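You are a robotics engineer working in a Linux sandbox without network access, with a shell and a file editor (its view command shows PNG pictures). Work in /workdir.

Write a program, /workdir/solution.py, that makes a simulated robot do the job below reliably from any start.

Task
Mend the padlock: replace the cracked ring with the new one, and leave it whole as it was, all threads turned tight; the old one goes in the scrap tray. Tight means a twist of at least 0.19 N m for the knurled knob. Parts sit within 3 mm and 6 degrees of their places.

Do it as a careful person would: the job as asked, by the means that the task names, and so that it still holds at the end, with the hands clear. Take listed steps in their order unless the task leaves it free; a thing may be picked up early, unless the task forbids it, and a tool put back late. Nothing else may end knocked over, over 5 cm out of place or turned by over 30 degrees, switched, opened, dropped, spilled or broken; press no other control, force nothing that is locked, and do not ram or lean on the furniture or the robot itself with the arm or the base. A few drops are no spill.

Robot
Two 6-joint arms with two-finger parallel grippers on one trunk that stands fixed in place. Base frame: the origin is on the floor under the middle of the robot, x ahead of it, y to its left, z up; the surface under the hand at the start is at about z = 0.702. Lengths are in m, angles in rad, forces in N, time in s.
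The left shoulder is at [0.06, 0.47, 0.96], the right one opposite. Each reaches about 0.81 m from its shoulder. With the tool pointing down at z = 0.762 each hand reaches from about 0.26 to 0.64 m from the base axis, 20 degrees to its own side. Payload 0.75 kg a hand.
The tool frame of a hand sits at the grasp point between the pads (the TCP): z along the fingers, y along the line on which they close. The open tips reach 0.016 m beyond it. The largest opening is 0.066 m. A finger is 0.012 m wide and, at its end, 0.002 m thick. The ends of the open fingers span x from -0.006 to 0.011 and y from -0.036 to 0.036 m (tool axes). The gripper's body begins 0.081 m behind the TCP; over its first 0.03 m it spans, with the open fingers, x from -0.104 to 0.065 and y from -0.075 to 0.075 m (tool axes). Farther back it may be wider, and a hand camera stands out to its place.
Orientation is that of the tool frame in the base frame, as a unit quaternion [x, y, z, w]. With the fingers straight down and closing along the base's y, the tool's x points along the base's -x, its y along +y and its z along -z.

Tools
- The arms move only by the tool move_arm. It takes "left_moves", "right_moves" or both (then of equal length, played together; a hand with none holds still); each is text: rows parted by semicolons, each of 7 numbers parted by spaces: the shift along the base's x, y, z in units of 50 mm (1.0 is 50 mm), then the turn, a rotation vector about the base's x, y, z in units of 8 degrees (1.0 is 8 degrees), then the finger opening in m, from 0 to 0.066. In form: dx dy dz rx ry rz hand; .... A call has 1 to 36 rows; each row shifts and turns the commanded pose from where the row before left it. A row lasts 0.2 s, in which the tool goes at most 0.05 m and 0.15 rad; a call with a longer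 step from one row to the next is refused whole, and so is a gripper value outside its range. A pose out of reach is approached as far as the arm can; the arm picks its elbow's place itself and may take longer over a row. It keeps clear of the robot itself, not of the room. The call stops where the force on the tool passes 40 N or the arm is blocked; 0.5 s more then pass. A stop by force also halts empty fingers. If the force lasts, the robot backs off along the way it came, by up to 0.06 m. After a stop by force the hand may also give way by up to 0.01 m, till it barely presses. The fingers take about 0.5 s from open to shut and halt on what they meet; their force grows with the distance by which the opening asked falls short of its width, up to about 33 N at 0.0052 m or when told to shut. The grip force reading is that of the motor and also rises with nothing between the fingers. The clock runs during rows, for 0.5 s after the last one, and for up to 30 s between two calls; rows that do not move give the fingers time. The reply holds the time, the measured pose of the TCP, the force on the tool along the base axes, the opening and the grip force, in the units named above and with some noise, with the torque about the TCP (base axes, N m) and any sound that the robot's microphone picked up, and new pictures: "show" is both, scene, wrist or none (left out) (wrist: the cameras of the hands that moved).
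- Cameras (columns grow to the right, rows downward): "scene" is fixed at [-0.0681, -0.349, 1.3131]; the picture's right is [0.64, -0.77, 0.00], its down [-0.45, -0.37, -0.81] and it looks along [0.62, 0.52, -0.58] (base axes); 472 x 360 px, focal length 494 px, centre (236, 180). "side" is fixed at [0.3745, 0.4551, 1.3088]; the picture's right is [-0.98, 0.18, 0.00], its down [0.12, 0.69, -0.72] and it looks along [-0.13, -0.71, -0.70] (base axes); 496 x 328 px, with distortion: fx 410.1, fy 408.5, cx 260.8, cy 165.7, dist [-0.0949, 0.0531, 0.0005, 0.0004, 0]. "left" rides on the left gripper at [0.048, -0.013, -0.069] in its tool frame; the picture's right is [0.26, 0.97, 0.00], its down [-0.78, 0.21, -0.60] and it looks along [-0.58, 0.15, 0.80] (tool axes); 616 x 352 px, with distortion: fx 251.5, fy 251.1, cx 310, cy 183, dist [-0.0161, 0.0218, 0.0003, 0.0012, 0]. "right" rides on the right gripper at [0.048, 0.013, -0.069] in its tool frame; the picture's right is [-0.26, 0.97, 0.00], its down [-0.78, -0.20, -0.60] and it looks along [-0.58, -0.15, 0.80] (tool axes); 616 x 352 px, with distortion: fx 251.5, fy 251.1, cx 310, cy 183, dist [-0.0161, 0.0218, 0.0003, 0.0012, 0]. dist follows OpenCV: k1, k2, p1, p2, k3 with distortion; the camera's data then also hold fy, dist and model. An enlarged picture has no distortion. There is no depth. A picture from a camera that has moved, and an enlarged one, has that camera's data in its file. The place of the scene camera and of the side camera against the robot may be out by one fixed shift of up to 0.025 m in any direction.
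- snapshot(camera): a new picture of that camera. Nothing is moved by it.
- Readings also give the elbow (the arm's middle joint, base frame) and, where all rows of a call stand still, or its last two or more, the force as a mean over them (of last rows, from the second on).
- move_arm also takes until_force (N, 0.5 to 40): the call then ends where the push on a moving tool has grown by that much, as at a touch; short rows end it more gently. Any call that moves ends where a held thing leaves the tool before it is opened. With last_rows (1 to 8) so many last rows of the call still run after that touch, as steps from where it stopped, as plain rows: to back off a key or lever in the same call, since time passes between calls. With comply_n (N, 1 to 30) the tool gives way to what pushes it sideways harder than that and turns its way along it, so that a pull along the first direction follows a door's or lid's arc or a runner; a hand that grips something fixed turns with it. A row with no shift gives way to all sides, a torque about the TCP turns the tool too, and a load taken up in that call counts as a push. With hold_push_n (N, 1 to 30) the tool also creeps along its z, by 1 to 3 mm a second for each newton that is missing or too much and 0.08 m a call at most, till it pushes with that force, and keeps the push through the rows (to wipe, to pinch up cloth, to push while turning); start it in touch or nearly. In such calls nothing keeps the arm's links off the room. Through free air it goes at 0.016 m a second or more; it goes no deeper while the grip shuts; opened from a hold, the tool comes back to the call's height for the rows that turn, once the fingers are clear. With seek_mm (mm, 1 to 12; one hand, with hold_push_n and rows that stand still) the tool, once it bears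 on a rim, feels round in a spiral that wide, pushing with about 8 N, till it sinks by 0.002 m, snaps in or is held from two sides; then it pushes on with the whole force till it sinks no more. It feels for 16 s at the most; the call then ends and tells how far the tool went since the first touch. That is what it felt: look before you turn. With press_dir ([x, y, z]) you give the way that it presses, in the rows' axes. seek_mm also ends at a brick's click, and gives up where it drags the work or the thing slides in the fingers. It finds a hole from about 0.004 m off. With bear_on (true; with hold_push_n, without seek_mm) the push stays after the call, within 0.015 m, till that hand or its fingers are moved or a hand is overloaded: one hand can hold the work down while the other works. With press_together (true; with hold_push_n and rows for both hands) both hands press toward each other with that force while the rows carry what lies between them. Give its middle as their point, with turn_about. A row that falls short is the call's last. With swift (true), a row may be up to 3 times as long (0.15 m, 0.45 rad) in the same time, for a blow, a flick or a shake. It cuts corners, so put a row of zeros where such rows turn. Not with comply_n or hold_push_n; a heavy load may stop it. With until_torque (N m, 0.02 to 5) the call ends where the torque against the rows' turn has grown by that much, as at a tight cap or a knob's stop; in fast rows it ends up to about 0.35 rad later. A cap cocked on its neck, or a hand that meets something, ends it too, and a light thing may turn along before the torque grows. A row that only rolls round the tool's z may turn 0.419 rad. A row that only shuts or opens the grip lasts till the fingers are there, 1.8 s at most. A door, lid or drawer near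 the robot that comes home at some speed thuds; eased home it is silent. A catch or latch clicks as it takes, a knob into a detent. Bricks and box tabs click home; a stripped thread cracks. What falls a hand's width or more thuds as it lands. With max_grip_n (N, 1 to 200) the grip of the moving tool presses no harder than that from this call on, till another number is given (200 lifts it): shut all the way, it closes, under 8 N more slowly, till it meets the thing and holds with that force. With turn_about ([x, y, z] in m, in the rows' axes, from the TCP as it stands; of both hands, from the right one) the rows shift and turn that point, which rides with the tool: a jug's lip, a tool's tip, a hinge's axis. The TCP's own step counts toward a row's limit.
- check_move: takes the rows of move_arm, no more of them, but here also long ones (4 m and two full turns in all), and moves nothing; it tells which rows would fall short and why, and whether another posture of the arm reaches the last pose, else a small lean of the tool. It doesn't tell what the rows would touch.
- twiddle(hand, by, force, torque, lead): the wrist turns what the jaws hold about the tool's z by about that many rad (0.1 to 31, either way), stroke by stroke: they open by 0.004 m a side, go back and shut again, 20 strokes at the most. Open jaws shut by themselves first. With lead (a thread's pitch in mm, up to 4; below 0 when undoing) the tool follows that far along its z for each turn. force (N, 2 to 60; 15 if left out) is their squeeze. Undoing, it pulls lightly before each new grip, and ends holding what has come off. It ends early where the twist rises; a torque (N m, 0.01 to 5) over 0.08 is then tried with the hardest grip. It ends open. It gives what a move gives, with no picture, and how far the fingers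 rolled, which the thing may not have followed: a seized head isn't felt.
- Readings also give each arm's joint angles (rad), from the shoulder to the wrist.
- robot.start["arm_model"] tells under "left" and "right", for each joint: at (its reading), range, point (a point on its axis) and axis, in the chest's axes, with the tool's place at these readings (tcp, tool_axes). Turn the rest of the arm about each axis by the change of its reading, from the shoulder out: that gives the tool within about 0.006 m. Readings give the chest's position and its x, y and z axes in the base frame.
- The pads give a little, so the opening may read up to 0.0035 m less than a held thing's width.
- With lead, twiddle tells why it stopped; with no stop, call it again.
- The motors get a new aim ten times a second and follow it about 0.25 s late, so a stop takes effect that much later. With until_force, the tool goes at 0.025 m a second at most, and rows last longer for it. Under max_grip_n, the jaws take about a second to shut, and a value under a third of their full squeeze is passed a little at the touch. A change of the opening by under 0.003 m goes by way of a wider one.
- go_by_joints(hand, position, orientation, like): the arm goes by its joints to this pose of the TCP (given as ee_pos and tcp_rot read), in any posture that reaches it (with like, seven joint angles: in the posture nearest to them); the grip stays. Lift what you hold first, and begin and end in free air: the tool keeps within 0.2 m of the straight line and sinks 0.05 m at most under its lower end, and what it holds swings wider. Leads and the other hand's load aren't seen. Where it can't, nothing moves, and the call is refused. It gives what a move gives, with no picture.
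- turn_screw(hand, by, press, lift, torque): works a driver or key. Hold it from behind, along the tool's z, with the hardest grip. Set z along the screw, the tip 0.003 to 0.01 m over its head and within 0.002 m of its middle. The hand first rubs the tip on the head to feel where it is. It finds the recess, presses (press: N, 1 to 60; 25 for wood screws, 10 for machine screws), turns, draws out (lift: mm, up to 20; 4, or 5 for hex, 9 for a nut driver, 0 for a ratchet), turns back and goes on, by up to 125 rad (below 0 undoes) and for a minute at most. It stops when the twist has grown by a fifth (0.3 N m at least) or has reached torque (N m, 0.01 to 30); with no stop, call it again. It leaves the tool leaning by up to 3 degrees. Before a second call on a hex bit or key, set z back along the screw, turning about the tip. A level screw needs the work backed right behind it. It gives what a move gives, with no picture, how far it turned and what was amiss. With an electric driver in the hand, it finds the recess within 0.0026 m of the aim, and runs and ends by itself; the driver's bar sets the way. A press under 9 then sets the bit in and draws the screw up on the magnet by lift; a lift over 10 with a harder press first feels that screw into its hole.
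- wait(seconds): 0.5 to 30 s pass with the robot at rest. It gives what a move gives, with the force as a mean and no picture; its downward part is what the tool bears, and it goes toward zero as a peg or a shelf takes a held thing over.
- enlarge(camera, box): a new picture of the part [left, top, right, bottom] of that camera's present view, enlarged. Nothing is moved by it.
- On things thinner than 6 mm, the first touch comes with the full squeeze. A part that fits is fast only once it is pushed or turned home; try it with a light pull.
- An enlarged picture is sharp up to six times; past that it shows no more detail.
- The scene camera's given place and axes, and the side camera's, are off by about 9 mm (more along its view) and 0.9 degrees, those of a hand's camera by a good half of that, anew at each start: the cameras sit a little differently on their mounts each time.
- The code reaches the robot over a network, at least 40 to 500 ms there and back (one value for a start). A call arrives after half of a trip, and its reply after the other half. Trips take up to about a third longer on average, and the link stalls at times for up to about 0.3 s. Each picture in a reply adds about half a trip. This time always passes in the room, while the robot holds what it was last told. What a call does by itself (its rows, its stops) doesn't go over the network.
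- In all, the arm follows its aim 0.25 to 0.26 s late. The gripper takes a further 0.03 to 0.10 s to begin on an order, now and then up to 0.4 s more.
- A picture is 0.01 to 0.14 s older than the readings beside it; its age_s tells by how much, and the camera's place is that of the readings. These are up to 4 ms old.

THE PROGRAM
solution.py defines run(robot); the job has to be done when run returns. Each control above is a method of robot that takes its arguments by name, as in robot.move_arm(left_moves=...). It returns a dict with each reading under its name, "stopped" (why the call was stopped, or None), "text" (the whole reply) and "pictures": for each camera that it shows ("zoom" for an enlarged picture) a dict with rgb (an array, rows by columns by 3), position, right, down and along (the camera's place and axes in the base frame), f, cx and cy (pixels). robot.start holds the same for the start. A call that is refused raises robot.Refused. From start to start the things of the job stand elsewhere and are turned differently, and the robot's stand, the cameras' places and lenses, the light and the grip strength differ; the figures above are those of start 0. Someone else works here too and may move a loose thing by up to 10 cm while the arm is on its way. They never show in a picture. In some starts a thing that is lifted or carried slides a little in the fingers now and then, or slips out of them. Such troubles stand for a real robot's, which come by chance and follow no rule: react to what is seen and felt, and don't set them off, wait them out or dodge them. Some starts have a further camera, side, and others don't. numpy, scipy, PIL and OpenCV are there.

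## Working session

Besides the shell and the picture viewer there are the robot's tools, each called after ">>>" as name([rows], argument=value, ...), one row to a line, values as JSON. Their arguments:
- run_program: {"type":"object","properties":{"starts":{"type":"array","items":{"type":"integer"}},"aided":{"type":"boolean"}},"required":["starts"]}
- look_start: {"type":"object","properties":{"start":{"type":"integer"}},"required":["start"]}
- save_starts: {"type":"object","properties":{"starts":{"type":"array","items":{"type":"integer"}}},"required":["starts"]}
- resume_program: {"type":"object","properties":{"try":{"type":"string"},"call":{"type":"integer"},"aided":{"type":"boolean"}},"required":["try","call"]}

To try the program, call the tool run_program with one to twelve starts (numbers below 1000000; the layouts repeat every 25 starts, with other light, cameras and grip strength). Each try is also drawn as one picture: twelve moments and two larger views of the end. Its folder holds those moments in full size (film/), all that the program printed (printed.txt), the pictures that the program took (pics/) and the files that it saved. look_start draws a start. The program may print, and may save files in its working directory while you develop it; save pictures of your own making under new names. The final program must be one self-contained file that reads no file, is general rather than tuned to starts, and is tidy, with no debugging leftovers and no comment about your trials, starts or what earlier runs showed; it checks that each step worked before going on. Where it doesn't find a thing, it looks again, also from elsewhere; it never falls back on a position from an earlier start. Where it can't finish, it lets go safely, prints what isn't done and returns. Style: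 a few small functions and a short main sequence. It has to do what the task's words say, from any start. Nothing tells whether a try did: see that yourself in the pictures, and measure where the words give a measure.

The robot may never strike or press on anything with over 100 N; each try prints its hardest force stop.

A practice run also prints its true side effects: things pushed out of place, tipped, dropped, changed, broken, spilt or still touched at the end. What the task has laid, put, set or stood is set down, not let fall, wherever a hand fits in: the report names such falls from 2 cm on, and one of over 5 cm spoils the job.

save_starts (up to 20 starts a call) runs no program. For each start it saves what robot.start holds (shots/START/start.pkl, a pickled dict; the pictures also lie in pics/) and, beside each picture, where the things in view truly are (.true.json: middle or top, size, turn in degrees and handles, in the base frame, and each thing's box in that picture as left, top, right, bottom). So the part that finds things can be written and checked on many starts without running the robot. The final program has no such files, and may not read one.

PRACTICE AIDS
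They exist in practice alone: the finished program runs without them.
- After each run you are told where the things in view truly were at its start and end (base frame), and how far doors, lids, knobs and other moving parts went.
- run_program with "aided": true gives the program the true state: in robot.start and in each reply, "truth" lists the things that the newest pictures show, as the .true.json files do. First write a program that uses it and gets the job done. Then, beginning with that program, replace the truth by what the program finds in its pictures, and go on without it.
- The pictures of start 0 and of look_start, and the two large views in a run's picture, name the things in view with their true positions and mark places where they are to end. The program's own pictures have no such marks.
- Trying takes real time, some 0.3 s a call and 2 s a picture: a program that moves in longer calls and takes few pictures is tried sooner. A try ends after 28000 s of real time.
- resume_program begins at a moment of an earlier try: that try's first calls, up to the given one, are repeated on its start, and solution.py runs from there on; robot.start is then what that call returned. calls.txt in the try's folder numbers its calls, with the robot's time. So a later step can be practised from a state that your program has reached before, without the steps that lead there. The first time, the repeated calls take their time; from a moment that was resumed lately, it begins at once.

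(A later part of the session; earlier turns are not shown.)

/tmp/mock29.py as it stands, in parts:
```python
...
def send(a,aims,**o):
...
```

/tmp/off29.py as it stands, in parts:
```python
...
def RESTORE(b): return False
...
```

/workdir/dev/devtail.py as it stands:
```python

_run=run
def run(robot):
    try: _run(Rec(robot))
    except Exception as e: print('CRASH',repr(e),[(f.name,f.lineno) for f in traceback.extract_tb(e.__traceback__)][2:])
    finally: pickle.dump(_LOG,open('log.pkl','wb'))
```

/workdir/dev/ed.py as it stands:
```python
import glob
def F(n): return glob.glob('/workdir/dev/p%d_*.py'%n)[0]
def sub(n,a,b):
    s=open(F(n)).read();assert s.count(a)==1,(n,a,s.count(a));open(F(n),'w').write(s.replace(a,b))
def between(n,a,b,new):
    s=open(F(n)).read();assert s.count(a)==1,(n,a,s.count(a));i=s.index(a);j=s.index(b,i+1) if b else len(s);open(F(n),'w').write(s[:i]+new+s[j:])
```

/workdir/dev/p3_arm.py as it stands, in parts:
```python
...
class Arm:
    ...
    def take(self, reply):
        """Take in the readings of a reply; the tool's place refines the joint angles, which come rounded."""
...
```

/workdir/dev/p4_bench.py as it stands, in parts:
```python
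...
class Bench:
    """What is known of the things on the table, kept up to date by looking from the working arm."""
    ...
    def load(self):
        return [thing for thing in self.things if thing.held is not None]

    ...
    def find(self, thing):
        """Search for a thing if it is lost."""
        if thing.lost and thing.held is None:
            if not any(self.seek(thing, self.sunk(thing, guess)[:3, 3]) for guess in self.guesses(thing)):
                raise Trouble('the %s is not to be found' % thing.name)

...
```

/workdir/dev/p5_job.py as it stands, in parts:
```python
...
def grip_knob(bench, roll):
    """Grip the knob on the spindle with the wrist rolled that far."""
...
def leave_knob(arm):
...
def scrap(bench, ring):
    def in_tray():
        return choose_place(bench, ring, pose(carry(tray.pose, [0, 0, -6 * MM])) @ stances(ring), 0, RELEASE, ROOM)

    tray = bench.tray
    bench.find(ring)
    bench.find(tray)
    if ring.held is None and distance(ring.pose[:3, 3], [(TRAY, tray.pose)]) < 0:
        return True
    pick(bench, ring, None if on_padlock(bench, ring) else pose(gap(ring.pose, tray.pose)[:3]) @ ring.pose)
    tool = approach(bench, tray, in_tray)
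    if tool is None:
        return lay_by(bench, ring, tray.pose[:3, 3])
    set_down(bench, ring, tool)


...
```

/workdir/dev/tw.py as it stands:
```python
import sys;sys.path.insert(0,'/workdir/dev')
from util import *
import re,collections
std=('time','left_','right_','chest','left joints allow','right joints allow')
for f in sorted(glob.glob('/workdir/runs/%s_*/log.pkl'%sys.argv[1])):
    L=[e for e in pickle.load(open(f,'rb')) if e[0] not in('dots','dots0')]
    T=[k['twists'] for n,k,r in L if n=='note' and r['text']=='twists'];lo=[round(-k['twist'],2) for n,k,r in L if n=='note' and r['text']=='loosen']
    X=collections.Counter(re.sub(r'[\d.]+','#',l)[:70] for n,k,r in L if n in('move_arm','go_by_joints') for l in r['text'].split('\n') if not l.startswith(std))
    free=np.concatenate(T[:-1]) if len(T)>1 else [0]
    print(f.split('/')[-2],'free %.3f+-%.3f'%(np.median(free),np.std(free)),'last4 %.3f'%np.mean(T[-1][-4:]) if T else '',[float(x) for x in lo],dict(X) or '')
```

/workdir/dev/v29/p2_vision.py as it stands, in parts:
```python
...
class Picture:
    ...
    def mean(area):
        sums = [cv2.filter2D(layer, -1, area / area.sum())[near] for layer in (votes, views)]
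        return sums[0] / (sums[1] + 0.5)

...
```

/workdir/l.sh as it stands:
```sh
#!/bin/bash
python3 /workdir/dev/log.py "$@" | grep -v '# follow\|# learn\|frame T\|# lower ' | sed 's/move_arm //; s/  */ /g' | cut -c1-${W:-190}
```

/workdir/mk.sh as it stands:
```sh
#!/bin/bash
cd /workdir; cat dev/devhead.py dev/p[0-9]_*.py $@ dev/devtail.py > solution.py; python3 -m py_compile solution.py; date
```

```bash
cd /workdir && W=170 ./l.sh 031.147 | grep -v "settle\|closed" | sed -n '/look_over/,$p' | head -70
```

```text
359 # STEP step=look_over thing=cracked ring
363 # inspect thing=scrap tray step=[-0.2 -1.7 -0.2][-0.1 -0.1 7.4] share=0.3968 T=[-103.4 22.2 7.8] yaw 125.0 tilt 8.2
363 # TROUBLE why=the scrap tray is not where it should be
363 # STEP step=look_over thing=cracked ring
370 # inspect thing=cracked ring step=[-5.1 -8.4 -0.5][-0. -0.3 1.2] share=0.3471 T=[-109. 13.5 8.9] yaw 39.4 tilt 0.8
370 # TROUBLE why=the cracked ring is not where it should be
370 # STEP step=look_over thing=cracked ring
384 # inspect thing=cracked ring share=0.2077 T=[-111.1 12. 6. ] yaw 131.7 tilt 6.2
390 # match thing=blue score=0.4259 T=[-111.3 14.3 4. ] yaw 0.0 tilt 0.0
400 # inspect thing=cracked ring share=0.4562 T=[-110.9 12.8 5.7] yaw 96.1 tilt 164.1
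400 # match thing=blue score=0.3958 T=[-97. 132. 4.] yaw 0.0 tilt 0.0
410 # inspect thing=cracked ring share=0.08968 T=[-75.8 137.4 14.5] yaw -179.2 tilt 74.3
410 # match thing=blue score=0.3399 T=[ -74.7 -144.7 4. ] yaw 0.0 tilt 0.0
420 # calibrated seen=[np.True_, np.True_, np.True_]
429 # inspect thing=cracked ring share=0.07281 T=[ -43.7 -170.9 12.9] yaw -92.9 tilt 108.9
429 # match thing=blue score=0.3149 T=[ 71.6 151. 4. ] yaw 0.0 tilt 0.0
442 # inspect thing=cracked ring share=0.1192 T=[ 58.8 162.4 16.4] yaw 89.2 tilt 95.8
451 # inspect thing=cracked ring share=0.14 T=[ 2. 27.5 79.4] yaw 63.4 tilt 82.5
461 # match thing=blue score=0.3324 T=[0. 0. 4.] yaw 0.0 tilt 0.0
474 # inspect thing=cracked ring share=0.06102 T=[-24.1 -20.3 60.1] yaw 176.8 tilt 88.1
474 # match thing=blue score=0.3313 T=[-111.3 12.7 4. ] yaw 0.0 tilt 0.0
484 # inspect thing=cracked ring share=0.3062 T=[-110.5 11.5 6. ] yaw 93.8 tilt 7.2
484 # match thing=blue score=0.2673 T=[-147.9 27. 4. ] yaw 0.0 tilt 0.0
494 # inspect thing=cracked ring share=0.1755 T=[-117. 13.5 7.7] yaw 83.6 tilt 90.0
494 # match thing=blue score=0.2525 T=[ 65.2 -17.5 4. ] yaw 0.0 tilt 0.0
507 # inspect thing=cracked ring share=0.1304 T=[ 40.9 -33.9 30.7] yaw 87.2 tilt 120.2
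516 # inspect thing=cracked ring share=0.1302 T=[41.1 -0.6 82.4] yaw -6.0 tilt 123.5
516 # TROUBLE why=the cracked ring is not to be found
516 # STEP step=look_over thing=cracked ring
528 # inspect thing=cracked ring share=0.298 T=[-110.8 12.6 7.2] yaw -128.5 tilt 172.1
538 # match thing=blue score=0.4688 T=[-111.3 12.7 4. ] yaw 0.0 tilt 0.0
547 # inspect thing=cracked ring share=0.1637 T=[-111.3 12.7 7.4] yaw 8.7 tilt 6.8
547 # match thing=blue score=0.4035 T=[-97. 130.4 4. ] yaw 0.0 tilt 0.0
557 # inspect thing=cracked ring share=0.1397 T=[-97.8 105. 11.2] yaw 0.8 tilt 59.2
557 # match thing=blue score=0.3521 T=[ -74.7 -146.3 4. ] yaw 0.0 tilt 0.0
571 # inspect thing=cracked ring share=0.0923 T=[ -73. -116.8 14.2] yaw -175.1 tilt 114.4
571 # match thing=blue score=0.3216 T=[ 71.6 149.5 4. ] yaw 0.0 tilt 0.0
585 # inspect thing=cracked ring share=0.1053 T=[ 89. 121. 16.5] yaw 91.2 tilt 90.0
594 # inspect thing=cracked ring share=0.1938 T=[ 8. -20.7 89.7] yaw -62.7 tilt 87.6
604 # match thing=blue score=0.3426 T=[-111.3 12.7 4. ] yaw 0.0 tilt 0.0
614 # inspect thing=cracked ring share=0.2497 T=[-110.9 12.6 7.7] yaw -42.3 tilt 7.8
614 # match thing=blue score=0.3245 T=[33.4 47.7 4. ] yaw 0.0 tilt 0.0
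623 # inspect thing=cracked ring share=0.1308 T=[36.1 27.1 28.2] yaw 92.8 tilt 98.8
623 # match thing=blue score=0.3067 T=[0. 0. 4.] yaw 0.0 tilt 0.0
632 # inspect thing=cracked ring share=0.07247 T=[-28.6 -29.2 49.6] yaw 75.6 tilt 90.0
632 # match thing=blue score=0.2728 T=[ 66.8 -15.9 4. ] yaw 0.0 tilt 0.0
641 # inspect thing=cracked ring share=0.1927 T=[78.5 13.2 25.8] yaw -155.1 tilt 92.3
651 # inspect thing=cracked ring share=0.1148 T=[ 25.4 -11.8 86.9] yaw -167.1 tilt 90.0
651 # TROUBLE why=the cracked ring is not to be found
651 # STEP step=look_over thing=cracked ring
662 # inspect thing=cracked ring share=0.2908 T=[-110.8 12.8 7.3] yaw -2.7 tilt 173.0
672 # match thing=blue score=0.4628 T=[-111.3 14.3 4. ] yaw 0.0 tilt 0.0
681 # inspect thing=cracked ring share=0.3475 T=[-111.2 12.2 6.5] yaw -177.9 tilt 13.4
681 # match thing=blue score=0.4231 T=[-97. 130.4 4. ] yaw 0.0 tilt 0.0
690 # inspect thing=cracked ring share=0.1093 T=[-84.2 119. 18.9] yaw 178.2 tilt 101.6
690 # match thing=blue score=0.3805 T=[ -76.3 -147.9 4. ] yaw 0.0 tilt 0.0
703 # inspect thing=cracked ring share=0.1461 T=[ -85.1 -130.9 23. ] yaw -5.8 tilt 97.2
703 # match thing=blue score=0.317 T=[ 71.6 149.5 4. ] yaw 0.0 tilt 0.0
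717 # inspect thing=cracked ring share=0.1493 T=[ 43.6 174.9 15.8] yaw 1.5 tilt 90.0
726 # inspect thing=cracked ring share=0.1198 T=[ 2.9 -23.3 90.7] yaw 83.3 tilt 86.1
736 # match thing=blue score=0.3256 T=[-109.7 14.3 4. ] yaw 0.0 tilt 0.0
746 # inspect thing=cracked ring share=0.1606 T=[-111.3 12.5 6.9] yaw 135.0 tilt 174.9
746 # match thing=blue score=0.2667 T=[-1.6 1.6 4. ] yaw 0.0 tilt 0.0
759 # inspect thing=cracked ring share=0.1076 T=[-28.5 -20.7 27.9] yaw -174.7 tilt 81.5
759 # match thing=blue score=0.252 T=[-144.7 28.6 4. ] yaw 0.0 tilt 0.0
768 # inspect thing=cracked ring share=0.2933 T=[-112.6 9.7 8. ] yaw 64.3 tilt 62.7
768 # match thing=blue score=0.2454 T=[157.4 279.8 4. ] yaw 0.0 tilt 0.0
778 # inspect thing=cracked ring share=0.02253 T=[132.8 288.1 4.8] yaw 180.0 tilt 120.0
787 # inspect thing=cracked ring share=0.1146 T=[ 25.1 -11.2 92.8] yaw -54.3 tilt 93.8
787 # TROUBLE why=the cracked ring is not to be found
```

```bash
cd /workdir && python3 - <<'E'
exec(open('/workdir/dev/ed.py').read())
sub(5,'''    bench.find(ring)
    bench.find(tray)
''','''    bench.find(tray)
    bench.find(ring)
''')
E
./mk.sh; df -h /workdir | tail -1
```

```text
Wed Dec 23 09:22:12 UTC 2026
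/dev/vda        252G   15G   67G  18% /
```

>>> run_program(starts=[127,128,129,130,132,134,135,137,138,139,140,141])

```text
start 127: the program ran to its end; ended at 528 s after 356 calls; force stops 0; side effects: none; picture: runs/032_start127/film.png
truly, at the start (base frame, m): letter ring middle [0.425, 0.15, 0.73], turned -90.0 degrees; letter ring middle [0.425, 0.15, 0.742], turned -90.0 degrees; letter ring middle [0.425, 0.15, 0.754], turned -90.0 degrees; new ring middle [0.419, 0.221, 0.718], turned -9.0 degrees; end plate middle [0.444, 0.15, 0.777], turned -90.0 degrees; knurled knob middle [0.425, 0.15, 0.792], turned -90.0 degrees; cracked ring middle [0.425, 0.15, 0.766], turned -90.0 degrees; scrap top [0.341, 0.132, 0.716], turned -176.0 degrees; scrap tray middle [0.341, 0.132, 0.723], turned -176.0 degrees; padlock frame middle [0.444, 0.15, 0.751], turned -90.0 degrees; mending board middle [0.425, 0.15, 0.711], turned -90.0 degrees
truly, at the end (base frame, m): letter ring middle [0.424, 0.151, 0.73], turned -91.0 degrees; letter ring middle [0.424, 0.151, 0.742], turned -91.0 degrees; letter ring middle [0.424, 0.151, 0.754], turned -91.0 degrees; new ring middle [0.424, 0.151, 0.766], turned -91.0 degrees; end plate middle [0.443, 0.15, 0.777], turned -91.0 degrees; knurled knob middle [0.424, 0.151, 0.792], turned 131.0 degrees; cracked ring middle [0.34, 0.133, 0.722], turned -84.0 degrees; scrap top [0.34, 0.133, 0.716], turned -176.0 degrees; padlock frame middle [0.443, 0.151, 0.751], turned -91.0 degrees; scrap tray middle [0.34, 0.133, 0.723], turned -176.0 degrees; mending board middle [0.424, 0.151, 0.711], turned -90.0 degrees
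The padlock is mended.

start 128: the program ran to its end; ended at 698 s after 380 calls; force stops 0; side effects: none; picture: runs/032_start128/film.png
truly, at the start (base frame, m): letter ring middle [0.425, 0.1, 0.73], turned -90.0 degrees; letter ring middle [0.425, 0.1, 0.742], turned -90.0 degrees; letter ring middle [0.425, 0.1, 0.754], turned -90.0 degrees; new ring middle [0.494, 0.215, 0.718], turned 10.0 degrees; end plate middle [0.444, 0.1, 0.777], turned -90.0 degrees; knurled knob middle [0.425, 0.1, 0.792], turned -90.0 degrees; cracked ring middle [0.425, 0.1, 0.766], turned -90.0 degrees; scrap top [0.425, -0.015, 0.716], turned -90.0 degrees; scrap tray middle [0.425, -0.015, 0.723], turned -90.0 degrees; padlock frame middle [0.444, 0.1, 0.751], turned -90.0 degrees; mending board middle [0.425, 0.1, 0.711], turned -90.0 degrees; striped rag middle [0.82, 0.22, 0.956], its own corners [[0.787, 0.402, 0.942], [0.748, 0.094, 0.942], [0.916, 0.107, 0.942], [0.934, 0.294, 0.942]], 60% lying open; steel tray middle [0.61, 0.575, 0.716], turned -88.0 degrees
truly, at the end (base frame, m): letter ring middle [0.424, 0.102, 0.73], turned -92.0 degrees; letter ring middle [0.424, 0.102, 0.742], turned -92.0 degrees; letter ring middle [0.424, 0.102, 0.754], turned -92.0 degrees; new ring middle [0.424, 0.102, 0.766], turned -92.0 degrees; end plate middle [0.442, 0.101, 0.777], turned -92.0 degrees; knurled knob middle [0.423, 0.102, 0.792], turned -135.0 degrees; cracked ring middle [0.423, -0.011, 0.722], turned 91.0 degrees; scrap top [0.424, -0.013, 0.716], turned -90.0 degrees
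Trouble: the knob is not where it should be
The padlock is mended.

start 129: the program ran to its end; ended at 810 s after 445 calls; force stops 0; side effects: none; picture: runs/032_start129/film.png
truly, at the start (base frame, m): letter ring middle [0.475, 0.1, 0.73], turned -90.0 degrees; letter ring middle [0.475, 0.1, 0.742], turned -90.0 degrees; letter ring middle [0.475, 0.1, 0.754], turned -90.0 degrees; new ring middle [0.531, 0.239, 0.718], turned 159.0 degrees; end plate middle [0.494, 0.1, 0.777], turned -90.0 degrees; knurled knob middle [0.475, 0.1, 0.792], turned -90.0 degrees; cracked ring middle [0.475, 0.1, 0.766], turned -90.0 degrees; scrap top [0.381, 0.09, 0.715], turned -53.0 degrees; scrap tray middle [0.38, 0.09, 0.722], turned -53.0 degrees; padlock frame middle [0.494, 0.1, 0.751], turned -90.0 degrees; mending board middle [0.475, 0.1, 0.711], turned -90.0 degrees
truly, at the end (base frame, m): letter ring middle [0.473, 0.101, 0.73], turned -91.0 degrees; letter ring middle [0.473, 0.101, 0.742], turned -91.0 degrees; letter ring middle [0.473, 0.101, 0.754], turned -91.0 degrees; new ring middle [0.473, 0.101, 0.766], turned -94.0 degrees; end plate middle [0.492, 0.1, 0.777], turned -92.0 degrees; knurled knob middle [0.473, 0.101, 0.792], turned -153.0 degrees; cracked ring middle [0.377, 0.089, 0.72], turned -87.0 degrees; scrap top [0.378, 0.09, 0.714], turned -53.0 degrees
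Trouble: stopped in row 3 (left hand): the held thing left the tool; the commanded pose is now the measured one
Trouble: the knob is not where it should be
The padlock is mended.

start 130: the program ran to its end; ended at 813 s after 453 calls; force stops 0; side effects: none; picture: runs/032_start130/film.png
truly, at the start (base frame, m): letter ring middle [0.425, 0.15, 0.73], turned -90.0 degrees; letter ring middle [0.425, 0.15, 0.742], turned -90.0 degrees; letter ring middle [0.425, 0.15, 0.754], turned -90.0 degrees; new ring middle [0.385, 0.298, 0.718], turned 3.0 degrees; end plate middle [0.444, 0.15, 0.777], turned -90.0 degrees; knurled knob middle [0.425, 0.15, 0.792], turned -90.0 degrees; cracked ring middle [0.425, 0.15, 0.766], turned -90.0 degrees; scrap top [0.425, 0.035, 0.716], turned -90.0 degrees; scrap tray middle [0.425, 0.035, 0.723], turned -90.0 degrees; padlock frame middle [0.444, 0.15, 0.751], turned -90.0 degrees; mending board middle [0.425, 0.15, 0.711], turned -90.0 degrees; thin screwdriver middle [0.777, 0.22, 0.949], turned 70.0 degrees; steel tray middle [0.61, 0.625, 0.716], turned -88.0 degrees; striped rag middle [0.82, 0.27, 0.956], its own corners [[0.787, 0.452, 0.942], [0.748, 0.144, 0.942], [0.916, 0.157, 0.942], [0.934, 0.344, 0.942]], 60% lying open
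truly, at the end (base frame, m): letter ring middle [0.424, 0.151, 0.73], turned -91.0 degrees; letter ring middle [0.424, 0.151, 0.742], turned -91.0 degrees; letter ring middle [0.424, 0.151, 0.754], turned -92.0 degrees; new ring middle [0.424, 0.151, 0.766], turned -92.0 degrees; end plate middle [0.443, 0.15, 0.777], turned -92.0 degrees; knurled knob middle [0.424, 0.151, 0.792], turned -32.0 degrees; cracked ring middle [0.424, 0.035, 0.722], turned -42.0 degrees; scrap top [0.423, 0.036, 0.716], turned -90.0 degrees; padlock frame middle [0.443, 0.151, 0.751], turned -91.0 degrees; mending board middle [0.424, 0.151, 0.711], turned -90.0 degrees
Trouble: stopped in row 12 (left hand): the held thing left the tool; the commanded pose is now the measured one
Trouble: stopped in row 20 (left hand): the held thing left the tool; the commanded pose is now the measured one
The padlock is mended.

start 132: the program ran to its end; ended at 573 s after 370 calls; force stops 0; side effects: none; picture: runs/032_start132/film.png
truly, at the start (base frame, m): letter ring middle [0.425, 0.15, 0.73], turned -90.0 degrees; letter ring middle [0.425, 0.15, 0.742], turned -90.0 degrees; letter ring middle [0.425, 0.15, 0.754], turned -90.0 degrees; new ring middle [0.302, 0.099, 0.708], turned 142.0 degrees; end plate middle [0.444, 0.15, 0.777], turned -90.0 degrees; knurled knob middle [0.425, 0.15, 0.792], turned -90.0 degrees; cracked ring middle [0.425, 0.15, 0.766], turned -90.0 degrees; scrap top [0.425, 0.035, 0.716], turned -90.0 degrees; padlock frame middle [0.444, 0.15, 0.751], turned -90.0 degrees; mending board middle [0.425, 0.15, 0.711], turned -90.0 degrees; scrap tray middle [0.425, 0.035, 0.723], turned -90.0 degrees; thin screwdriver middle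 [0.777, 0.22, 0.949], turned 70.0 degrees; striped rag middle [0.82, 0.27, 0.956], its own corners [[0.787, 0.452, 0.942], [0.748, 0.144, 0.942], [0.916, 0.157, 0.942], [0.934, 0.344, 0.942]], 60% lying open; steel tray middle [0.61, 0.625, 0.716], turned -88.0 degrees
truly, at the end (base frame, m): letter ring middle [0.423, 0.151, 0.73], turned -91.0 degrees; letter ring middle [0.423, 0.151, 0.742], turned -91.0 degrees; letter ring middle [0.423, 0.151, 0.754], turned -91.0 degrees; new ring middle [0.423, 0.151, 0.766], turned -91.0 degrees; end plate middle [0.442, 0.151, 0.777], turned -91.0 degrees; knurled knob middle [0.423, 0.152, 0.792], turned 123.0 degrees; cracked ring middle [0.423, 0.037, 0.722], turned -91.0 degrees; scrap top [0.424, 0.036, 0.716], turned -90.0 degrees; padlock frame middle [0.442, 0.151, 0.751], turned -91.0 degrees; mending board middle [0.423, 0.151, 0.711], turned -90.0 degrees
The padlock is mended.

start 134: the program ran to its end; ended at 646 s after 356 calls; force stops 0; side effects: none; picture: runs/032_start134/film.png
truly, at the start (base frame, m): letter ring middle [0.475, 0.1, 0.73], turned -90.0 degrees; letter ring middle [0.475, 0.1, 0.742], turned -90.0 degrees; letter ring middle [0.475, 0.1, 0.754], turned -90.0 degrees; new ring middle [0.521, 0.183, 0.718], turned 106.0 degrees; end plate middle [0.494, 0.1, 0.777], turned -90.0 degrees; knurled knob middle [0.475, 0.1, 0.792], turned -90.0 degrees; cracked ring middle [0.475, 0.1, 0.766], turned -90.0 degrees; scrap top [0.475, -0.015, 0.716], turned -90.0 degrees; padlock frame middle [0.494, 0.1, 0.751], turned -90.0 degrees; mending board middle [0.475, 0.1, 0.711], turned -90.0 degrees; scrap tray middle [0.475, -0.015, 0.723], turned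 -90.0 degrees
truly, at the end (base frame, m): letter ring middle [0.471, 0.104, 0.73], turned -91.0 degrees; letter ring middle [0.471, 0.104, 0.742], turned -91.0 degrees; letter ring middle [0.471, 0.104, 0.754], turned -91.0 degrees; new ring middle [0.471, 0.104, 0.766], turned -91.0 degrees; end plate middle [0.49, 0.104, 0.777], turned -92.0 degrees; knurled knob middle [0.471, 0.104, 0.792], turned 149.0 degrees; cracked ring middle [0.471, -0.012, 0.722], turned 48.0 degrees; scrap top [0.472, -0.013, 0.716], turned -90.0 degrees
Trouble: the fingers did not meet the knob squarely
The padlock is mended.

start 135: the program ran to its end; ended at 567 s after 383 calls; force stops 0; side effects: none; picture: runs/032_start135/film.png
truly, at the start (base frame, m): letter ring middle [0.425, 0.1, 0.73], turned -90.0 degrees; letter ring middle [0.425, 0.1, 0.742], turned -90.0 degrees; letter ring middle [0.425, 0.1, 0.754], turned -90.0 degrees; new ring middle [0.361, 0.065, 0.718], turned -16.0 degrees; end plate middle [0.444, 0.1, 0.777], turned -90.0 degrees; knurled knob middle [0.425, 0.1, 0.792], turned -90.0 degrees; cracked ring middle [0.425, 0.1, 0.766], turned -90.0 degrees; scrap top [0.333, 0.249, 0.715], turned -144.0 degrees; padlock frame middle [0.444, 0.1, 0.751], turned -90.0 degrees; mending board middle [0.425, 0.1, 0.711], turned -90.0 degrees; scrap tray middle [0.332, 0.249, 0.722], turned -144.0 degrees; large screwdriver middle [0.791, -0.035, 0.955], turned 96.0 degrees
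truly, at the end (base frame, m): letter ring middle [0.423, 0.101, 0.73], turned -91.0 degrees; letter ring middle [0.423, 0.101, 0.742], turned -91.0 degrees; letter ring middle [0.423, 0.101, 0.754], turned -91.0 degrees; new ring middle [0.423, 0.101, 0.766], turned -91.0 degrees; end plate middle [0.442, 0.101, 0.777], turned -91.0 degrees; knurled knob middle [0.424, 0.101, 0.792], turned 99.0 degrees; cracked ring middle [0.331, 0.251, 0.721], turned -96.0 degrees; scrap top [0.332, 0.252, 0.715], turned -144.0 degrees; scrap tray middle [0.331, 0.252, 0.722], turned -144.0 degrees
The padlock is mended.

start 137: the program ran to its end; ended at 638 s after 388 calls; force stops 0; side effects: none; picture: runs/032_start137/film.png
truly, at the start (base frame, m): letter ring middle [0.425, 0.1, 0.73], turned -90.0 degrees; letter ring middle [0.425, 0.1, 0.742], turned -90.0 degrees; letter ring middle [0.425, 0.1, 0.754], turned -90.0 degrees; new ring middle [0.374, 0.266, 0.718], turned -130.0 degrees; end plate middle [0.444, 0.1, 0.777], turned -90.0 degrees; knurled knob middle [0.425, 0.1, 0.792], turned -90.0 degrees; cracked ring middle [0.425, 0.1, 0.766], turned -90.0 degrees; scrap top [0.425, -0.015, 0.716], turned -90.0 degrees; scrap tray middle [0.425, -0.015, 0.723], turned -90.0 degrees; padlock frame middle [0.444, 0.1, 0.751], turned -90.0 degrees; mending board middle [0.425, 0.1, 0.711], turned -90.0 degrees
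truly, at the end (base frame, m): letter ring middle [0.424, 0.101, 0.73], turned -90.0 degrees; letter ring middle [0.424, 0.101, 0.742], turned -90.0 degrees; letter ring middle [0.424, 0.101, 0.754], turned -90.0 degrees; new ring middle [0.424, 0.101, 0.766], turned -90.0 degrees; end plate middle [0.442, 0.1, 0.777], turned -92.0 degrees; knurled knob middle [0.424, 0.101, 0.792], turned 118.0 degrees; cracked ring middle [0.423, -0.013, 0.722], turned 103.0 degrees; scrap top [0.425, -0.015, 0.716], turned -90.0 degrees
Trouble: stopped in row 7 (left hand): the held thing left the tool; the commanded pose is now the measured one
The padlock is mended.

start 138: the program ran to its end; ended at 669 s after 390 calls; force stops 0; side effects: none; picture: runs/032_start138/film.png
truly, at the start (base frame, m): letter ring middle [0.425, 0.05, 0.73], turned -90.0 degrees; letter ring middle [0.425, 0.05, 0.742], turned -90.0 degrees; letter ring middle [0.425, 0.05, 0.754], turned -90.0 degrees; new ring middle [0.434, 0.215, 0.718], turned 127.0 degrees; end plate middle [0.444, 0.05, 0.777], turned -90.0 degrees; knurled knob middle [0.425, 0.05, 0.792], turned -90.0 degrees; cracked ring middle [0.425, 0.05, 0.766], turned -90.0 degrees; scrap top [0.425, -0.065, 0.716], turned -90.0 degrees; scrap tray middle [0.425, -0.065, 0.723], turned -90.0 degrees; padlock frame middle [0.444, 0.05, 0.751], turned -90.0 degrees; mending board middle [0.425, 0.05, 0.711], turned -90.0 degrees
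truly, at the end (base frame, m): letter ring middle [0.424, 0.051, 0.73], turned -91.0 degrees; letter ring middle [0.424, 0.051, 0.742], turned -91.0 degrees; letter ring middle [0.424, 0.051, 0.754], turned -91.0 degrees; new ring middle [0.424, 0.051, 0.766], turned -91.0 degrees; end plate middle [0.443, 0.05, 0.777], turned -92.0 degrees; knurled knob middle [0.424, 0.051, 0.792], turned -133.0 degrees; cracked ring middle [0.423, -0.064, 0.722], turned -37.0 degrees; scrap top [0.425, -0.066, 0.716], turned -90.0 degrees
Trouble: the fingers did not meet the end plate squarely
The padlock is mended.

start 139: the program ran to its end; ended at 530 s after 365 calls; force stops 0; side effects: none; picture: runs/032_start139/film.png
truly, at the start (base frame, m): letter ring middle [0.425, 0.15, 0.73], turned -90.0 degrees; letter ring middle [0.425, 0.15, 0.742], turned -90.0 degrees; letter ring middle [0.425, 0.15, 0.754], turned -90.0 degrees; new ring middle [0.346, 0.266, 0.718], turned 176.0 degrees; end plate middle [0.444, 0.15, 0.777], turned -90.0 degrees; knurled knob middle [0.425, 0.15, 0.792], turned -90.0 degrees; cracked ring middle [0.425, 0.15, 0.766], turned -90.0 degrees; scrap top [0.443, 0.06, 0.716], turned 13.0 degrees; scrap tray middle [0.443, 0.06, 0.723], turned 13.0 degrees; padlock frame middle [0.444, 0.15, 0.751], turned -90.0 degrees; mending board middle [0.425, 0.15, 0.711], turned -90.0 degrees; large screwdriver middle [0.791, 0.015, 0.955], turned 96.0 degrees
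truly, at the end (base frame, m): letter ring middle [0.424, 0.151, 0.73], turned -92.0 degrees; letter ring middle [0.424, 0.151, 0.742], turned -92.0 degrees; letter ring middle [0.424, 0.151, 0.754], turned -92.0 degrees; new ring middle [0.424, 0.151, 0.766], turned -92.0 degrees; end plate middle [0.443, 0.15, 0.777], turned -92.0 degrees; knurled knob middle [0.425, 0.151, 0.792], turned 146.0 degrees; cracked ring middle [0.442, 0.06, 0.722], turned 15.0 degrees; scrap top [0.442, 0.061, 0.716], turned 13.0 degrees; padlock frame middle [0.444, 0.15, 0.751], turned -91.0 degrees; mending board middle [0.425, 0.151, 0.711], turned -90.0 degrees
The padlock is mended.

start 140: the program ran to its end; ended at 533 s after 390 calls; force stops 0; side effects: none; picture: runs/032_start140/film.png
truly, at the start (base frame, m): letter ring middle [0.425, 0.1, 0.73], turned -90.0 degrees; letter ring middle [0.425, 0.1, 0.742], turned -90.0 degrees; letter ring middle [0.425, 0.1, 0.754], turned -90.0 degrees; new ring middle [0.354, 0.161, 0.718], turned 143.0 degrees; end plate middle [0.444, 0.1, 0.777], turned -90.0 degrees; knurled knob middle [0.425, 0.1, 0.792], turned -90.0 degrees; cracked ring middle [0.425, 0.1, 0.766], turned -90.0 degrees; scrap top [0.425, -0.015, 0.716], turned -90.0 degrees; padlock frame middle [0.444, 0.1, 0.751], turned -90.0 degrees; scrap tray middle [0.425, -0.015, 0.723], turned -90.0 degrees; mending board middle [0.425, 0.1, 0.711], turned -90.0 degrees; thin screwdriver middle [0.777, 0.17, 0.949], turned 70.0 degrees; striped rag middle [0.82, 0.22, 0.956], its own corners [[0.787, 0.402, 0.942], [0.748, 0.094, 0.942], [0.916, 0.107, 0.942], [0.934, 0.294, 0.942]], 60% lying open; steel tray middle [0.61,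 0.575, 0.716], turned -88.0 degrees; cable lock middle [0.864, 0.374, 0.951], turned -98.0 degrees; short screwdriver middle [0.815, 0.096, 0.951], turned 78.0 degrees
truly, at the end (base frame, m): letter ring middle [0.424, 0.102, 0.73], turned -92.0 degrees; letter ring middle [0.424, 0.102, 0.742], turned -92.0 degrees; letter ring middle [0.424, 0.102, 0.754], turned -91.0 degrees; new ring middle [0.424, 0.102, 0.766], turned -89.0 degrees; end plate middle [0.443, 0.102, 0.777], turned -93.0 degrees; knurled knob middle [0.424, 0.102, 0.792], turned 130.0 degrees; cracked ring middle [0.423, -0.014, 0.722], turned 91.0 degrees; scrap top [0.424, -0.014, 0.716], turned -90.0 degrees
The padlock is mended.

start 141: the program ran to its end; ended at 612 s after 432 calls; force stops 0; side effects: none; picture: runs/032_start141/film.png
truly, at the start (base frame, m): letter ring middle [0.475, 0.1, 0.73], turned -90.0 degrees; letter ring middle [0.475, 0.1, 0.742], turned -90.0 degrees; letter ring middle [0.475, 0.1, 0.754], turned -90.0 degrees; new ring middle [0.43, 0.213, 0.718], turned 30.0 degrees; end plate middle [0.494, 0.1, 0.777], turned -90.0 degrees; knurled knob middle [0.475, 0.1, 0.792], turned -90.0 degrees; cracked ring middle [0.475, 0.1, 0.766], turned -90.0 degrees; scrap top [0.384, 0.076, 0.715], turned 110.0 degrees; scrap tray middle [0.383, 0.076, 0.722], turned 110.0 degrees; padlock frame middle [0.494, 0.1, 0.751], turned -90.0 degrees; mending board middle [0.475, 0.1, 0.711], turned -90.0 degrees
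truly, at the end (base frame, m): letter ring middle [0.472, 0.104, 0.73], turned -92.0 degrees; letter ring middle [0.472, 0.104, 0.742], turned -92.0 degrees; letter ring middle [0.472, 0.104, 0.754], turned -92.0 degrees; new ring middle [0.472, 0.103, 0.766], turned -92.0 degrees; end plate middle [0.491, 0.103, 0.777], turned -92.0 degrees; knurled knob middle [0.472, 0.103, 0.792], turned 161.0 degrees; cracked ring middle [0.378, 0.078, 0.721], turned 14.0 degrees; scrap top [0.379, 0.079, 0.715], turned 109.0 degrees
The padlock is mended.
```

```bash
cd /workdir && python3 dev/tw.py 032 | cut -c1-200
```

```text
032_start127 free 0.000+-0.000 last4 0.275 [0.04, 0.11, 0.1, 0.07, 0.04, 0.07, 0.06, 0.04, 0.04] 
032_start128 free 0.070+-0.023 last4 0.278 [0.05, 0.08, 0.06, 0.08, 0.06, 0.07, 0.02, 0.05] {'stopped in row # (left hand): the torque grew by the amount asked; the': 1}
032_start129 free 0.060+-0.020 last4 0.295 [0.08, 0.06, 0.05, 0.02, 0.05, 0.02, 0.03, 0.06] {'stopped in row # (left hand): the held thing left the tool; the comman': 1}
032_start130 free 0.050+-0.026 last4 0.310 [0.08, 0.04, 0.07, 0.07, 0.09, 0.03, 0.04, 0.05] {'stopped in row # (left hand): the held thing left the tool; the comman': 2, 'stopped in row # (left hand):
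032_start132 free 0.065+-0.025 last4 0.228 [0.04, 0.06, 0.08, 0.06, 0.05, 0.07, 0.05, 0.05] {'stopped in row # (left hand): the torque grew by the amount asked; the': 1}
032_start134 free 0.000+-0.000 last4 0.285 [0.07, 0.05, 0.07, 0.07, 0.03, 0.04, 0.1, 0.13, 0.08] {'stopped in row # (left hand): the torque grew by the amount asked; the': 1}
032_start135 free 0.060+-0.025 last4 0.260 [0.06, 0.04, 0.1, 0.04, 0.03, 0.04, 0.06, 0.07] 
032_start137 free 0.050+-0.023 last4 0.265 [0.02, 0.07, 0.09, 0.05, 0.04, 0.06, 0.03, 0.03] {'stopped in row # (left hand): the held thing left the tool; the comman': 1}
032_start138 free 0.060+-0.020 last4 0.240 [0.06, 0.04, 0.08, 0.05, 0.05, 0.05, 0.04, 0.05] {'stopped in row # (left hand): the torque grew by the amount asked; the': 1}
032_start139 free 0.060+-0.015 last4 0.278 [0.06, 0.04, 0.02, 0.09, 0.08, 0.02, 0.07, 0.02] 
032_start140 free 0.060+-0.021 last4 0.268 [0.05, 0.08, 0.1, 0.08, 0.02, 0.03, 0.05, 0.07] 
032_start141 free 0.050+-0.023 last4 0.290 [0.07, 0.12, 0.05, 0.07, 0.05, 0.07, 0.06, 0.06, 0.06] {'stopped in row # (left hand): the torque grew by the amount asked; the': 6}
```

```bash
cd /workdir && cat dev/tw.py; python3 - <<'E'
import pickle,glob,numpy as np
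for d in sorted(glob.glob('/workdir/runs/032_start*')+glob.glob('/workdir/runs/028_start*')):
    L=pickle.load(open(d+'/log.pkl','rb'))
    t=[k['twists'] for n,k,r in L if n=='note' and r['text']=='twists']
    print(d[-12:],len(t),len(t[-1]),' '.join('%d'%round(x*100) for x in t[-1][-26:]))
E
```

```text
import sys;sys.path.insert(0,'/workdir/dev')
from util import *
import re,collections
std=('time','left_','right_','chest','left joints allow','right joints allow')
for f in sorted(glob.glob('/workdir/runs/%s_*/log.pkl'%sys.argv[1])):
    L=[e for e in pickle.load(open(f,'rb')) if e[0] not in('dots','dots0')]
    T=[k['twists'] for n,k,r in L if n=='note' and r['text']=='twists'];lo=[round(-k['twist'],2) for n,k,r in L if n=='note' and r['text']=='loosen']
    X=collections.Counter(re.sub(r'[\d.]+','#',l)[:70] for n,k,r in L if n in('move_arm','go_by_joints') for l in r['text'].split('\n') if not l.startswith(std))
    free=np.concatenate(T[:-1]) if len(T)>1 else [0]
    print(f.split('/')[-2],'free %.3f+-%.3f'%(np.median(free),np.std(free)),'last4 %.3f'%np.mean(T[-1][-4:]) if T else '',[float(x) for x in lo],dict(X) or '')
028_start112 1 36 12 15 16 18 18 21 18 28 25 26 25 22 21 21 23 21 8 9 14 17 22 14 32 27 30 31
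028_start113 2 19 5 7 5 11 7 11 3 14 18 18 13 18 12 20 18 26 25 30 30
028_start114 2 28 10 9 8 9 5 10 6 7 5 9 14 13 16 9 15 14 18 14 17 20 20 31 20 25 29 37
028_start115 1 20 8 6 6 8 3 7 6 8 15 11 16 12 15 16 20 20 26 28 33 32
028_start116 2 21 5 7 0 2 5 7 8 13 9 9 7 15 16 20 22 20 30 26 27 32 36
028_start117 1 38 7 4 14 15 11 7 12 9 16 21 22 22 23 18 21 12 17 17 10 22 23 26 32 29 35 37
028_start118 2 12 6 3 5 3 3 6 5 11 29 28 29 29
028_start119 2 9 19 18 23 19 22 23 28 32 33
028_start120 1 35 10 11 10 10 7 3 8 4 7 10 15 13 16 14 7 6 3 9 18 20 20 20 23 26 33 31
028_start121 2 32 3 6 9 7 6 9 9 8 8 7 9 5 13 6 4 16 19 16 19 24 19 20 27 25 33 29
028_start122 2 28 4 4 7 6 7 6 10 7 6 11 13 11 9 8 11 9 12 15 17 16 23 19 28 25 31 32
028_start123 2 23 7 6 12 2 8 6 6 3 9 4 6 12 8 12 15 14 16 13 20 22 25 31 32
032_start127 1 27 9 8 4 7 5 7 10 26 26 25 30 25 29 20 28 22 9 11 17 18 18 23 25 26 30 29
032_start128 2 16 5 9 12 10 10 12 15 16 20 19 27 23 23 27 29 32
032_start129 2 23 4 4 8 5 6 5 7 13 4 15 14 13 12 16 17 16 15 22 24 29 27 30 32
032_start130 2 19 6 7 12 12 13 11 11 15 12 14 21 21 25 20 28 30 29 32 33
032_start132 2 25 8 7 3 7 3 3 10 7 1 4 6 5 7 10 6 6 6 4 7 16 17 8 19 32 32
032_start134 1 10 7 6 17 15 23 20 26 26 31 31
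032_start135 2 25 6 7 8 5 5 3 9 8 26 26 24 26 21 26 20 23 16 20 13 13 15 24 19 29 32
032_start137 2 23 8 4 6 2 7 8 6 14 9 13 9 9 15 14 14 20 15 24 28 27 18 30 31
032_start138 2 19 8 29 27 19 26 26 19 23 23 18 14 13 10 17 15 5 24 30 37
032_start139 2 25 6 4 7 5 6 3 6 11 8 9 10 12 13 12 10 18 15 19 17 25 21 24 25 33 29
032_start140 2 32 10 16 16 14 17 17 12 14 14 18 24 25 18 22 24 20 20 17 17 14 11 20 18 27 30 32
032_start141 2 16 6 4 7 5 4 4 21 22 16 24 21 25 26 29 31 30
```

```bash
cd /workdir && ./l.sh 032.132 | grep STEP | cut -c1-80 | sed -n '1,3p;$p'; ./l.sh 032.132 | grep "look_over"; cat > dev/x7.py <<'E'
def probe(arm, sign, n, step, limit=9):
    out=[];q0=arm.read[5]
    for _ in range(n):
        arm.send([arm.aim + sign*step*arm.leftward]*2)
        r=[arm.twist]
        for _ in range(2): arm.take(arm.robot.wait(seconds=0.5)); r.append(arm.twist)
        out.append('%d/%d/%d'%(round(np.mean(r)*100), round(abs(arm.read[5]-q0)*100), round(arm.opening*1e4)-250))
        if abs(np.mean(r))>limit: break
    print(sign,' '.join(out))
def run(robot):
    bench=Bench(robot);RESTORE(bench)
    grip_knob(bench,0);arm=bench.arm
    probe(arm,1,26,.015)
    probe(arm,-1,60,.015,.44)
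    leave_knob(arm);grip_knob(bench,0)
    probe(arm,1,26,.015)
    leave_knob(arm)
    probe(arm,1,8,.015);probe(arm,-1,8,.015)
E
./mk.sh dev/x7.py
```

```text
0 # STEP step=survey thing=
28 # STEP step=set_aside thing=knob
115 # STEP step=set_aside thing=knob
367 # STEP step=withdraw thing=
361 # STEP step=look_over thing=cracked ring
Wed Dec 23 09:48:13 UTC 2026
```

```bash
cd /workdir && echo "032_start132 28" > dev/resume.txt
```

```text
(no output)
```

>>> resume_program(try="032_start132", call=28)

```text
start 132: the program ran to its end; ended at 550 s after 400 calls; force stops 0; side effects: none; picture: runs/033_start132/film.png
truly, at the start (base frame, m): letter ring middle [0.425, 0.15, 0.73], turned -90.0 degrees; letter ring middle [0.425, 0.15, 0.742], turned -90.0 degrees; letter ring middle [0.425, 0.15, 0.754], turned -90.0 degrees; new ring middle [0.302, 0.099, 0.708], turned 142.0 degrees; end plate middle [0.444, 0.15, 0.777], turned -90.0 degrees; knurled knob middle [0.425, 0.15, 0.792], turned -90.0 degrees; cracked ring middle [0.425, 0.15, 0.766], turned -90.0 degrees; scrap top [0.425, 0.035, 0.716], turned -90.0 degrees; padlock frame middle [0.444, 0.15, 0.751], turned -90.0 degrees; mending board middle [0.425, 0.15, 0.711], turned -90.0 degrees; scrap tray middle [0.425, 0.035, 0.723], turned -90.0 degrees; thin screwdriver middle [0.777, 0.22, 0.949], turned 70.0 degrees; striped rag middle [0.82, 0.27, 0.956], its own corners [[0.787, 0.452, 0.942], [0.748, 0.144, 0.942], [0.916, 0.157, 0.942], [0.934, 0.344, 0.942]], 60% lying open; steel tray middle [0.61, 0.625, 0.716], turned -88.0 degrees
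truly, at the end (base frame, m): letter ring middle [0.425, 0.149, 0.73], turned -89.0 degrees; letter ring middle [0.425, 0.149, 0.742], turned -89.0 degrees; letter ring middle [0.425, 0.149, 0.754], turned -89.0 degrees; new ring middle [0.302, 0.099, 0.708], turned 142.0 degrees; end plate middle [0.444, 0.15, 0.777], turned -88.0 degrees; knurled knob middle [0.425, 0.149, 0.792], turned -95.0 degrees; cracked ring middle [0.425, 0.149, 0.766], turned -89.0 degrees; scrap top [0.425, 0.034, 0.716], turned -90.0 degrees; padlock frame middle [0.444, 0.149, 0.751], turned -89.0 degrees; mending board middle [0.425, 0.149, 0.711], turned -90.0 degrees; scrap tray middle [0.425, 0.034, 0.723], turned -90.0 degrees; large screwdriver middle [0.791, 0.015, 0.955], turned 96.0 degrees; striped rag middle [0.82, 0.27, 0.956], its own corners [[0.787, 0.452, 0.942], [0.748, 0.144, 0.942], [0.916, 0.157, 0.942], [0.934, 0.344, 0.942]], 60% lying open
1 -5/1/2 -9/2/2 -7/4/2 -7/5/2 -7/6/2 -8/8/2 -3/9/2 -7/11/2 -7/12/2 -6/14/2 -5/16/2 -9/17/2 -4/19/2 -9/20/2 -4/22/2 -7/23/2 -6/25/2 -7/26/2 -6/27/2 -4/29/2 -4/31/2 -6/32/2 -7/33/2 -5/36/2 -8/36/2 -6/38/2
-1 -3/0/2 7/1/2 4/3/2 3/4/2 4/5/2 2/7/2 9/8/2 4/10/2 6/11/2 2/13/2 6/14/2 0/16/2 6/17/2 2/19/2 4/20/2 4/22/2 7/23/2 10/25/2 5/27/2 5/28/2 6/29/2 6/31/2 6/33/2 8/35/2 5/35/2 7/37/2 4/38/2 10/40/2 4/42/2 7/43/2 8/44/2 6/47/2 10/47/2 9/50/2 11/50/2 8/52/2 9/54/2 10/55/2 8/56/2 12/58/2 11/60/2 10/60/2 10/62/2 11/64/2 14/66/2 17/67/2 16/68/2 19/69/2 16/71/2 18/73/2 18/74/2 19/76/2 21/77/2 20/79/2 22/80/2 23/81/2 28/83/2 25/85/2 26/86/2 31/88/2
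1 -6/2/4 -8/3/4 -6/4/4 -6/6/4 -6/8/4 -12/9/4 -15/11/4 -8/12/4 -14/14/2 -17/15/2 -13/17/2 -15/18/2 -18/20/2 -15/21/2 -18/22/2 -14/24/2 -16/26/2 -14/27/2 -9/29/2 -12/31/2 -9/32/2 -10/34/2 -5/35/2 -11/37/2 -8/38/2 -5/40/2
1 -2/2/162 -4/2/162 -1/4/162 -4/5/162 -2/7/162 -2/8/162 -3/10/162 -3/11/162
-1 1/0/162 5/1/162 -1/3/162 3/4/162 3/6/162 4/7/162 2/9/162 4/10/162
```

```bash
cd /workdir && echo "032_start132 361" > dev/resume.txt
```

```text
(no output)
```

>>> resume_program(try="032_start132", call=361)

```text
start 132: the program ran to its end; ended at 1035 s after 401 calls; force stops 0; side effects: none; picture: runs/034_start132/film.png
truly, at the start (base frame, m): letter ring middle [0.425, 0.15, 0.73], turned -90.0 degrees; letter ring middle [0.425, 0.15, 0.742], turned -90.0 degrees; letter ring middle [0.425, 0.15, 0.754], turned -90.0 degrees; new ring middle [0.302, 0.099, 0.708], turned 142.0 degrees; end plate middle [0.444, 0.15, 0.777], turned -90.0 degrees; knurled knob middle [0.425, 0.15, 0.792], turned -90.0 degrees; cracked ring middle [0.425, 0.15, 0.766], turned -90.0 degrees; scrap top [0.425, 0.035, 0.716], turned -90.0 degrees; padlock frame middle [0.444, 0.15, 0.751], turned -90.0 degrees; mending board middle [0.425, 0.15, 0.711], turned -90.0 degrees; scrap tray middle [0.425, 0.035, 0.723], turned -90.0 degrees; thin screwdriver middle [0.777, 0.22, 0.949], turned 70.0 degrees; striped rag middle [0.82, 0.27, 0.956], its own corners [[0.787, 0.452, 0.942], [0.748, 0.144, 0.942], [0.916, 0.157, 0.942], [0.934, 0.344, 0.942]], 60% lying open; steel tray middle [0.61, 0.625, 0.716], turned -88.0 degrees
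truly, at the end (base frame, m): letter ring middle [0.423, 0.15, 0.73], turned -89.0 degrees; letter ring middle [0.423, 0.15, 0.742], turned -89.0 degrees; letter ring middle [0.423, 0.15, 0.754], turned -89.0 degrees; new ring middle [0.423, 0.15, 0.766], turned -89.0 degrees; end plate middle [0.442, 0.151, 0.777], turned -89.0 degrees; knurled knob middle [0.423, 0.15, 0.792], turned 115.0 degrees; cracked ring middle [0.422, 0.037, 0.722], turned -92.0 degrees; scrap top [0.423, 0.035, 0.716], turned -90.0 degrees; padlock frame middle [0.442, 0.151, 0.751], turned -89.0 degrees; mending board middle [0.423, 0.151, 0.711], turned -90.0 degrees; scrap tray middle [0.423, 0.035, 0.723], turned -90.0 degrees; striped rag middle [0.82, 0.27, 0.956], its own corners [[0.787, 0.452, 0.942], [0.748, 0.144, 0.942], [0.916, 0.157, 0.942], [0.934, 0.344, 0.942]], 60% lying open; large screwdriver middle [0.791, 0.015, 0.955], turned 96.0 degrees
1 -3/0/2 0/3/2 -9/3/2 -11/5/2 -12/7/2 -14/8/2 -15/9/2 -6/12/2 -14/12/2 -12/14/2 -12/16/2 -9/17/2 -7/19/2 -11/20/2 -7/22/2 -7/23/2 -11/24/2 -8/26/2 -8/28/2 -9/30/2 -8/31/2 -1/32/2 -9/33/2 -2/36/2 -9/37/2 -3/39/2
-1 4/1/2 5/2/2 6/3/2 6/5/2 6/6/2 4/8/2 5/10/2 10/10/2 6/13/2 8/14/2 10/15/2 9/16/2 10/18/2 8/21/2 9/21/2 11/23/2 12/24/2 9/26/2 10/27/2 13/29/2 14/30/2 12/32/2 12/33/2 18/34/2 14/36/2 16/38/2 18/40/2 16/41/2 19/42/2 24/44/2 20/45/2 24/47/2 24/48/2 24/50/2 24/51/2 29/52/2 19/54/2 24/55/2 28/57/2 28/58/2 29/60/4 30/61/4 33/63/4 29/64/4 33/66/4 37/67/4 37/68/4 34/70/4 31/71/4 32/73/4 38/75/4 30/76/4 33/78/4 38/79/4 27/81/6 30/82/6 34/83/6 32/85/6 35/87/6 36/88/6
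1 -8/1/8 -6/3/8 -8/5/8 -14/6/8 -17/7/8 -19/8/8 -15/11/8 -16/11/8 -18/13/8 -12/15/8 -18/16/8 -17/17/6 -17/19/6 -13/20/6 -16/21/6 -7/24/4 -7/25/4 -9/27/4 -14/27/4 -19/29/4 -14/31/4 -17/33/4 -20/34/4 -21/35/4 -21/37/4 -23/38/4
1 -2/1/164 -5/2/164 -4/3/164 -2/5/164 -1/6/164 -6/8/164 -2/9/164 -3/11/164
-1 2/1/164 5/2/164 4/3/164 3/5/164 3/6/164 6/8/164 1/9/164 2/11/164
```

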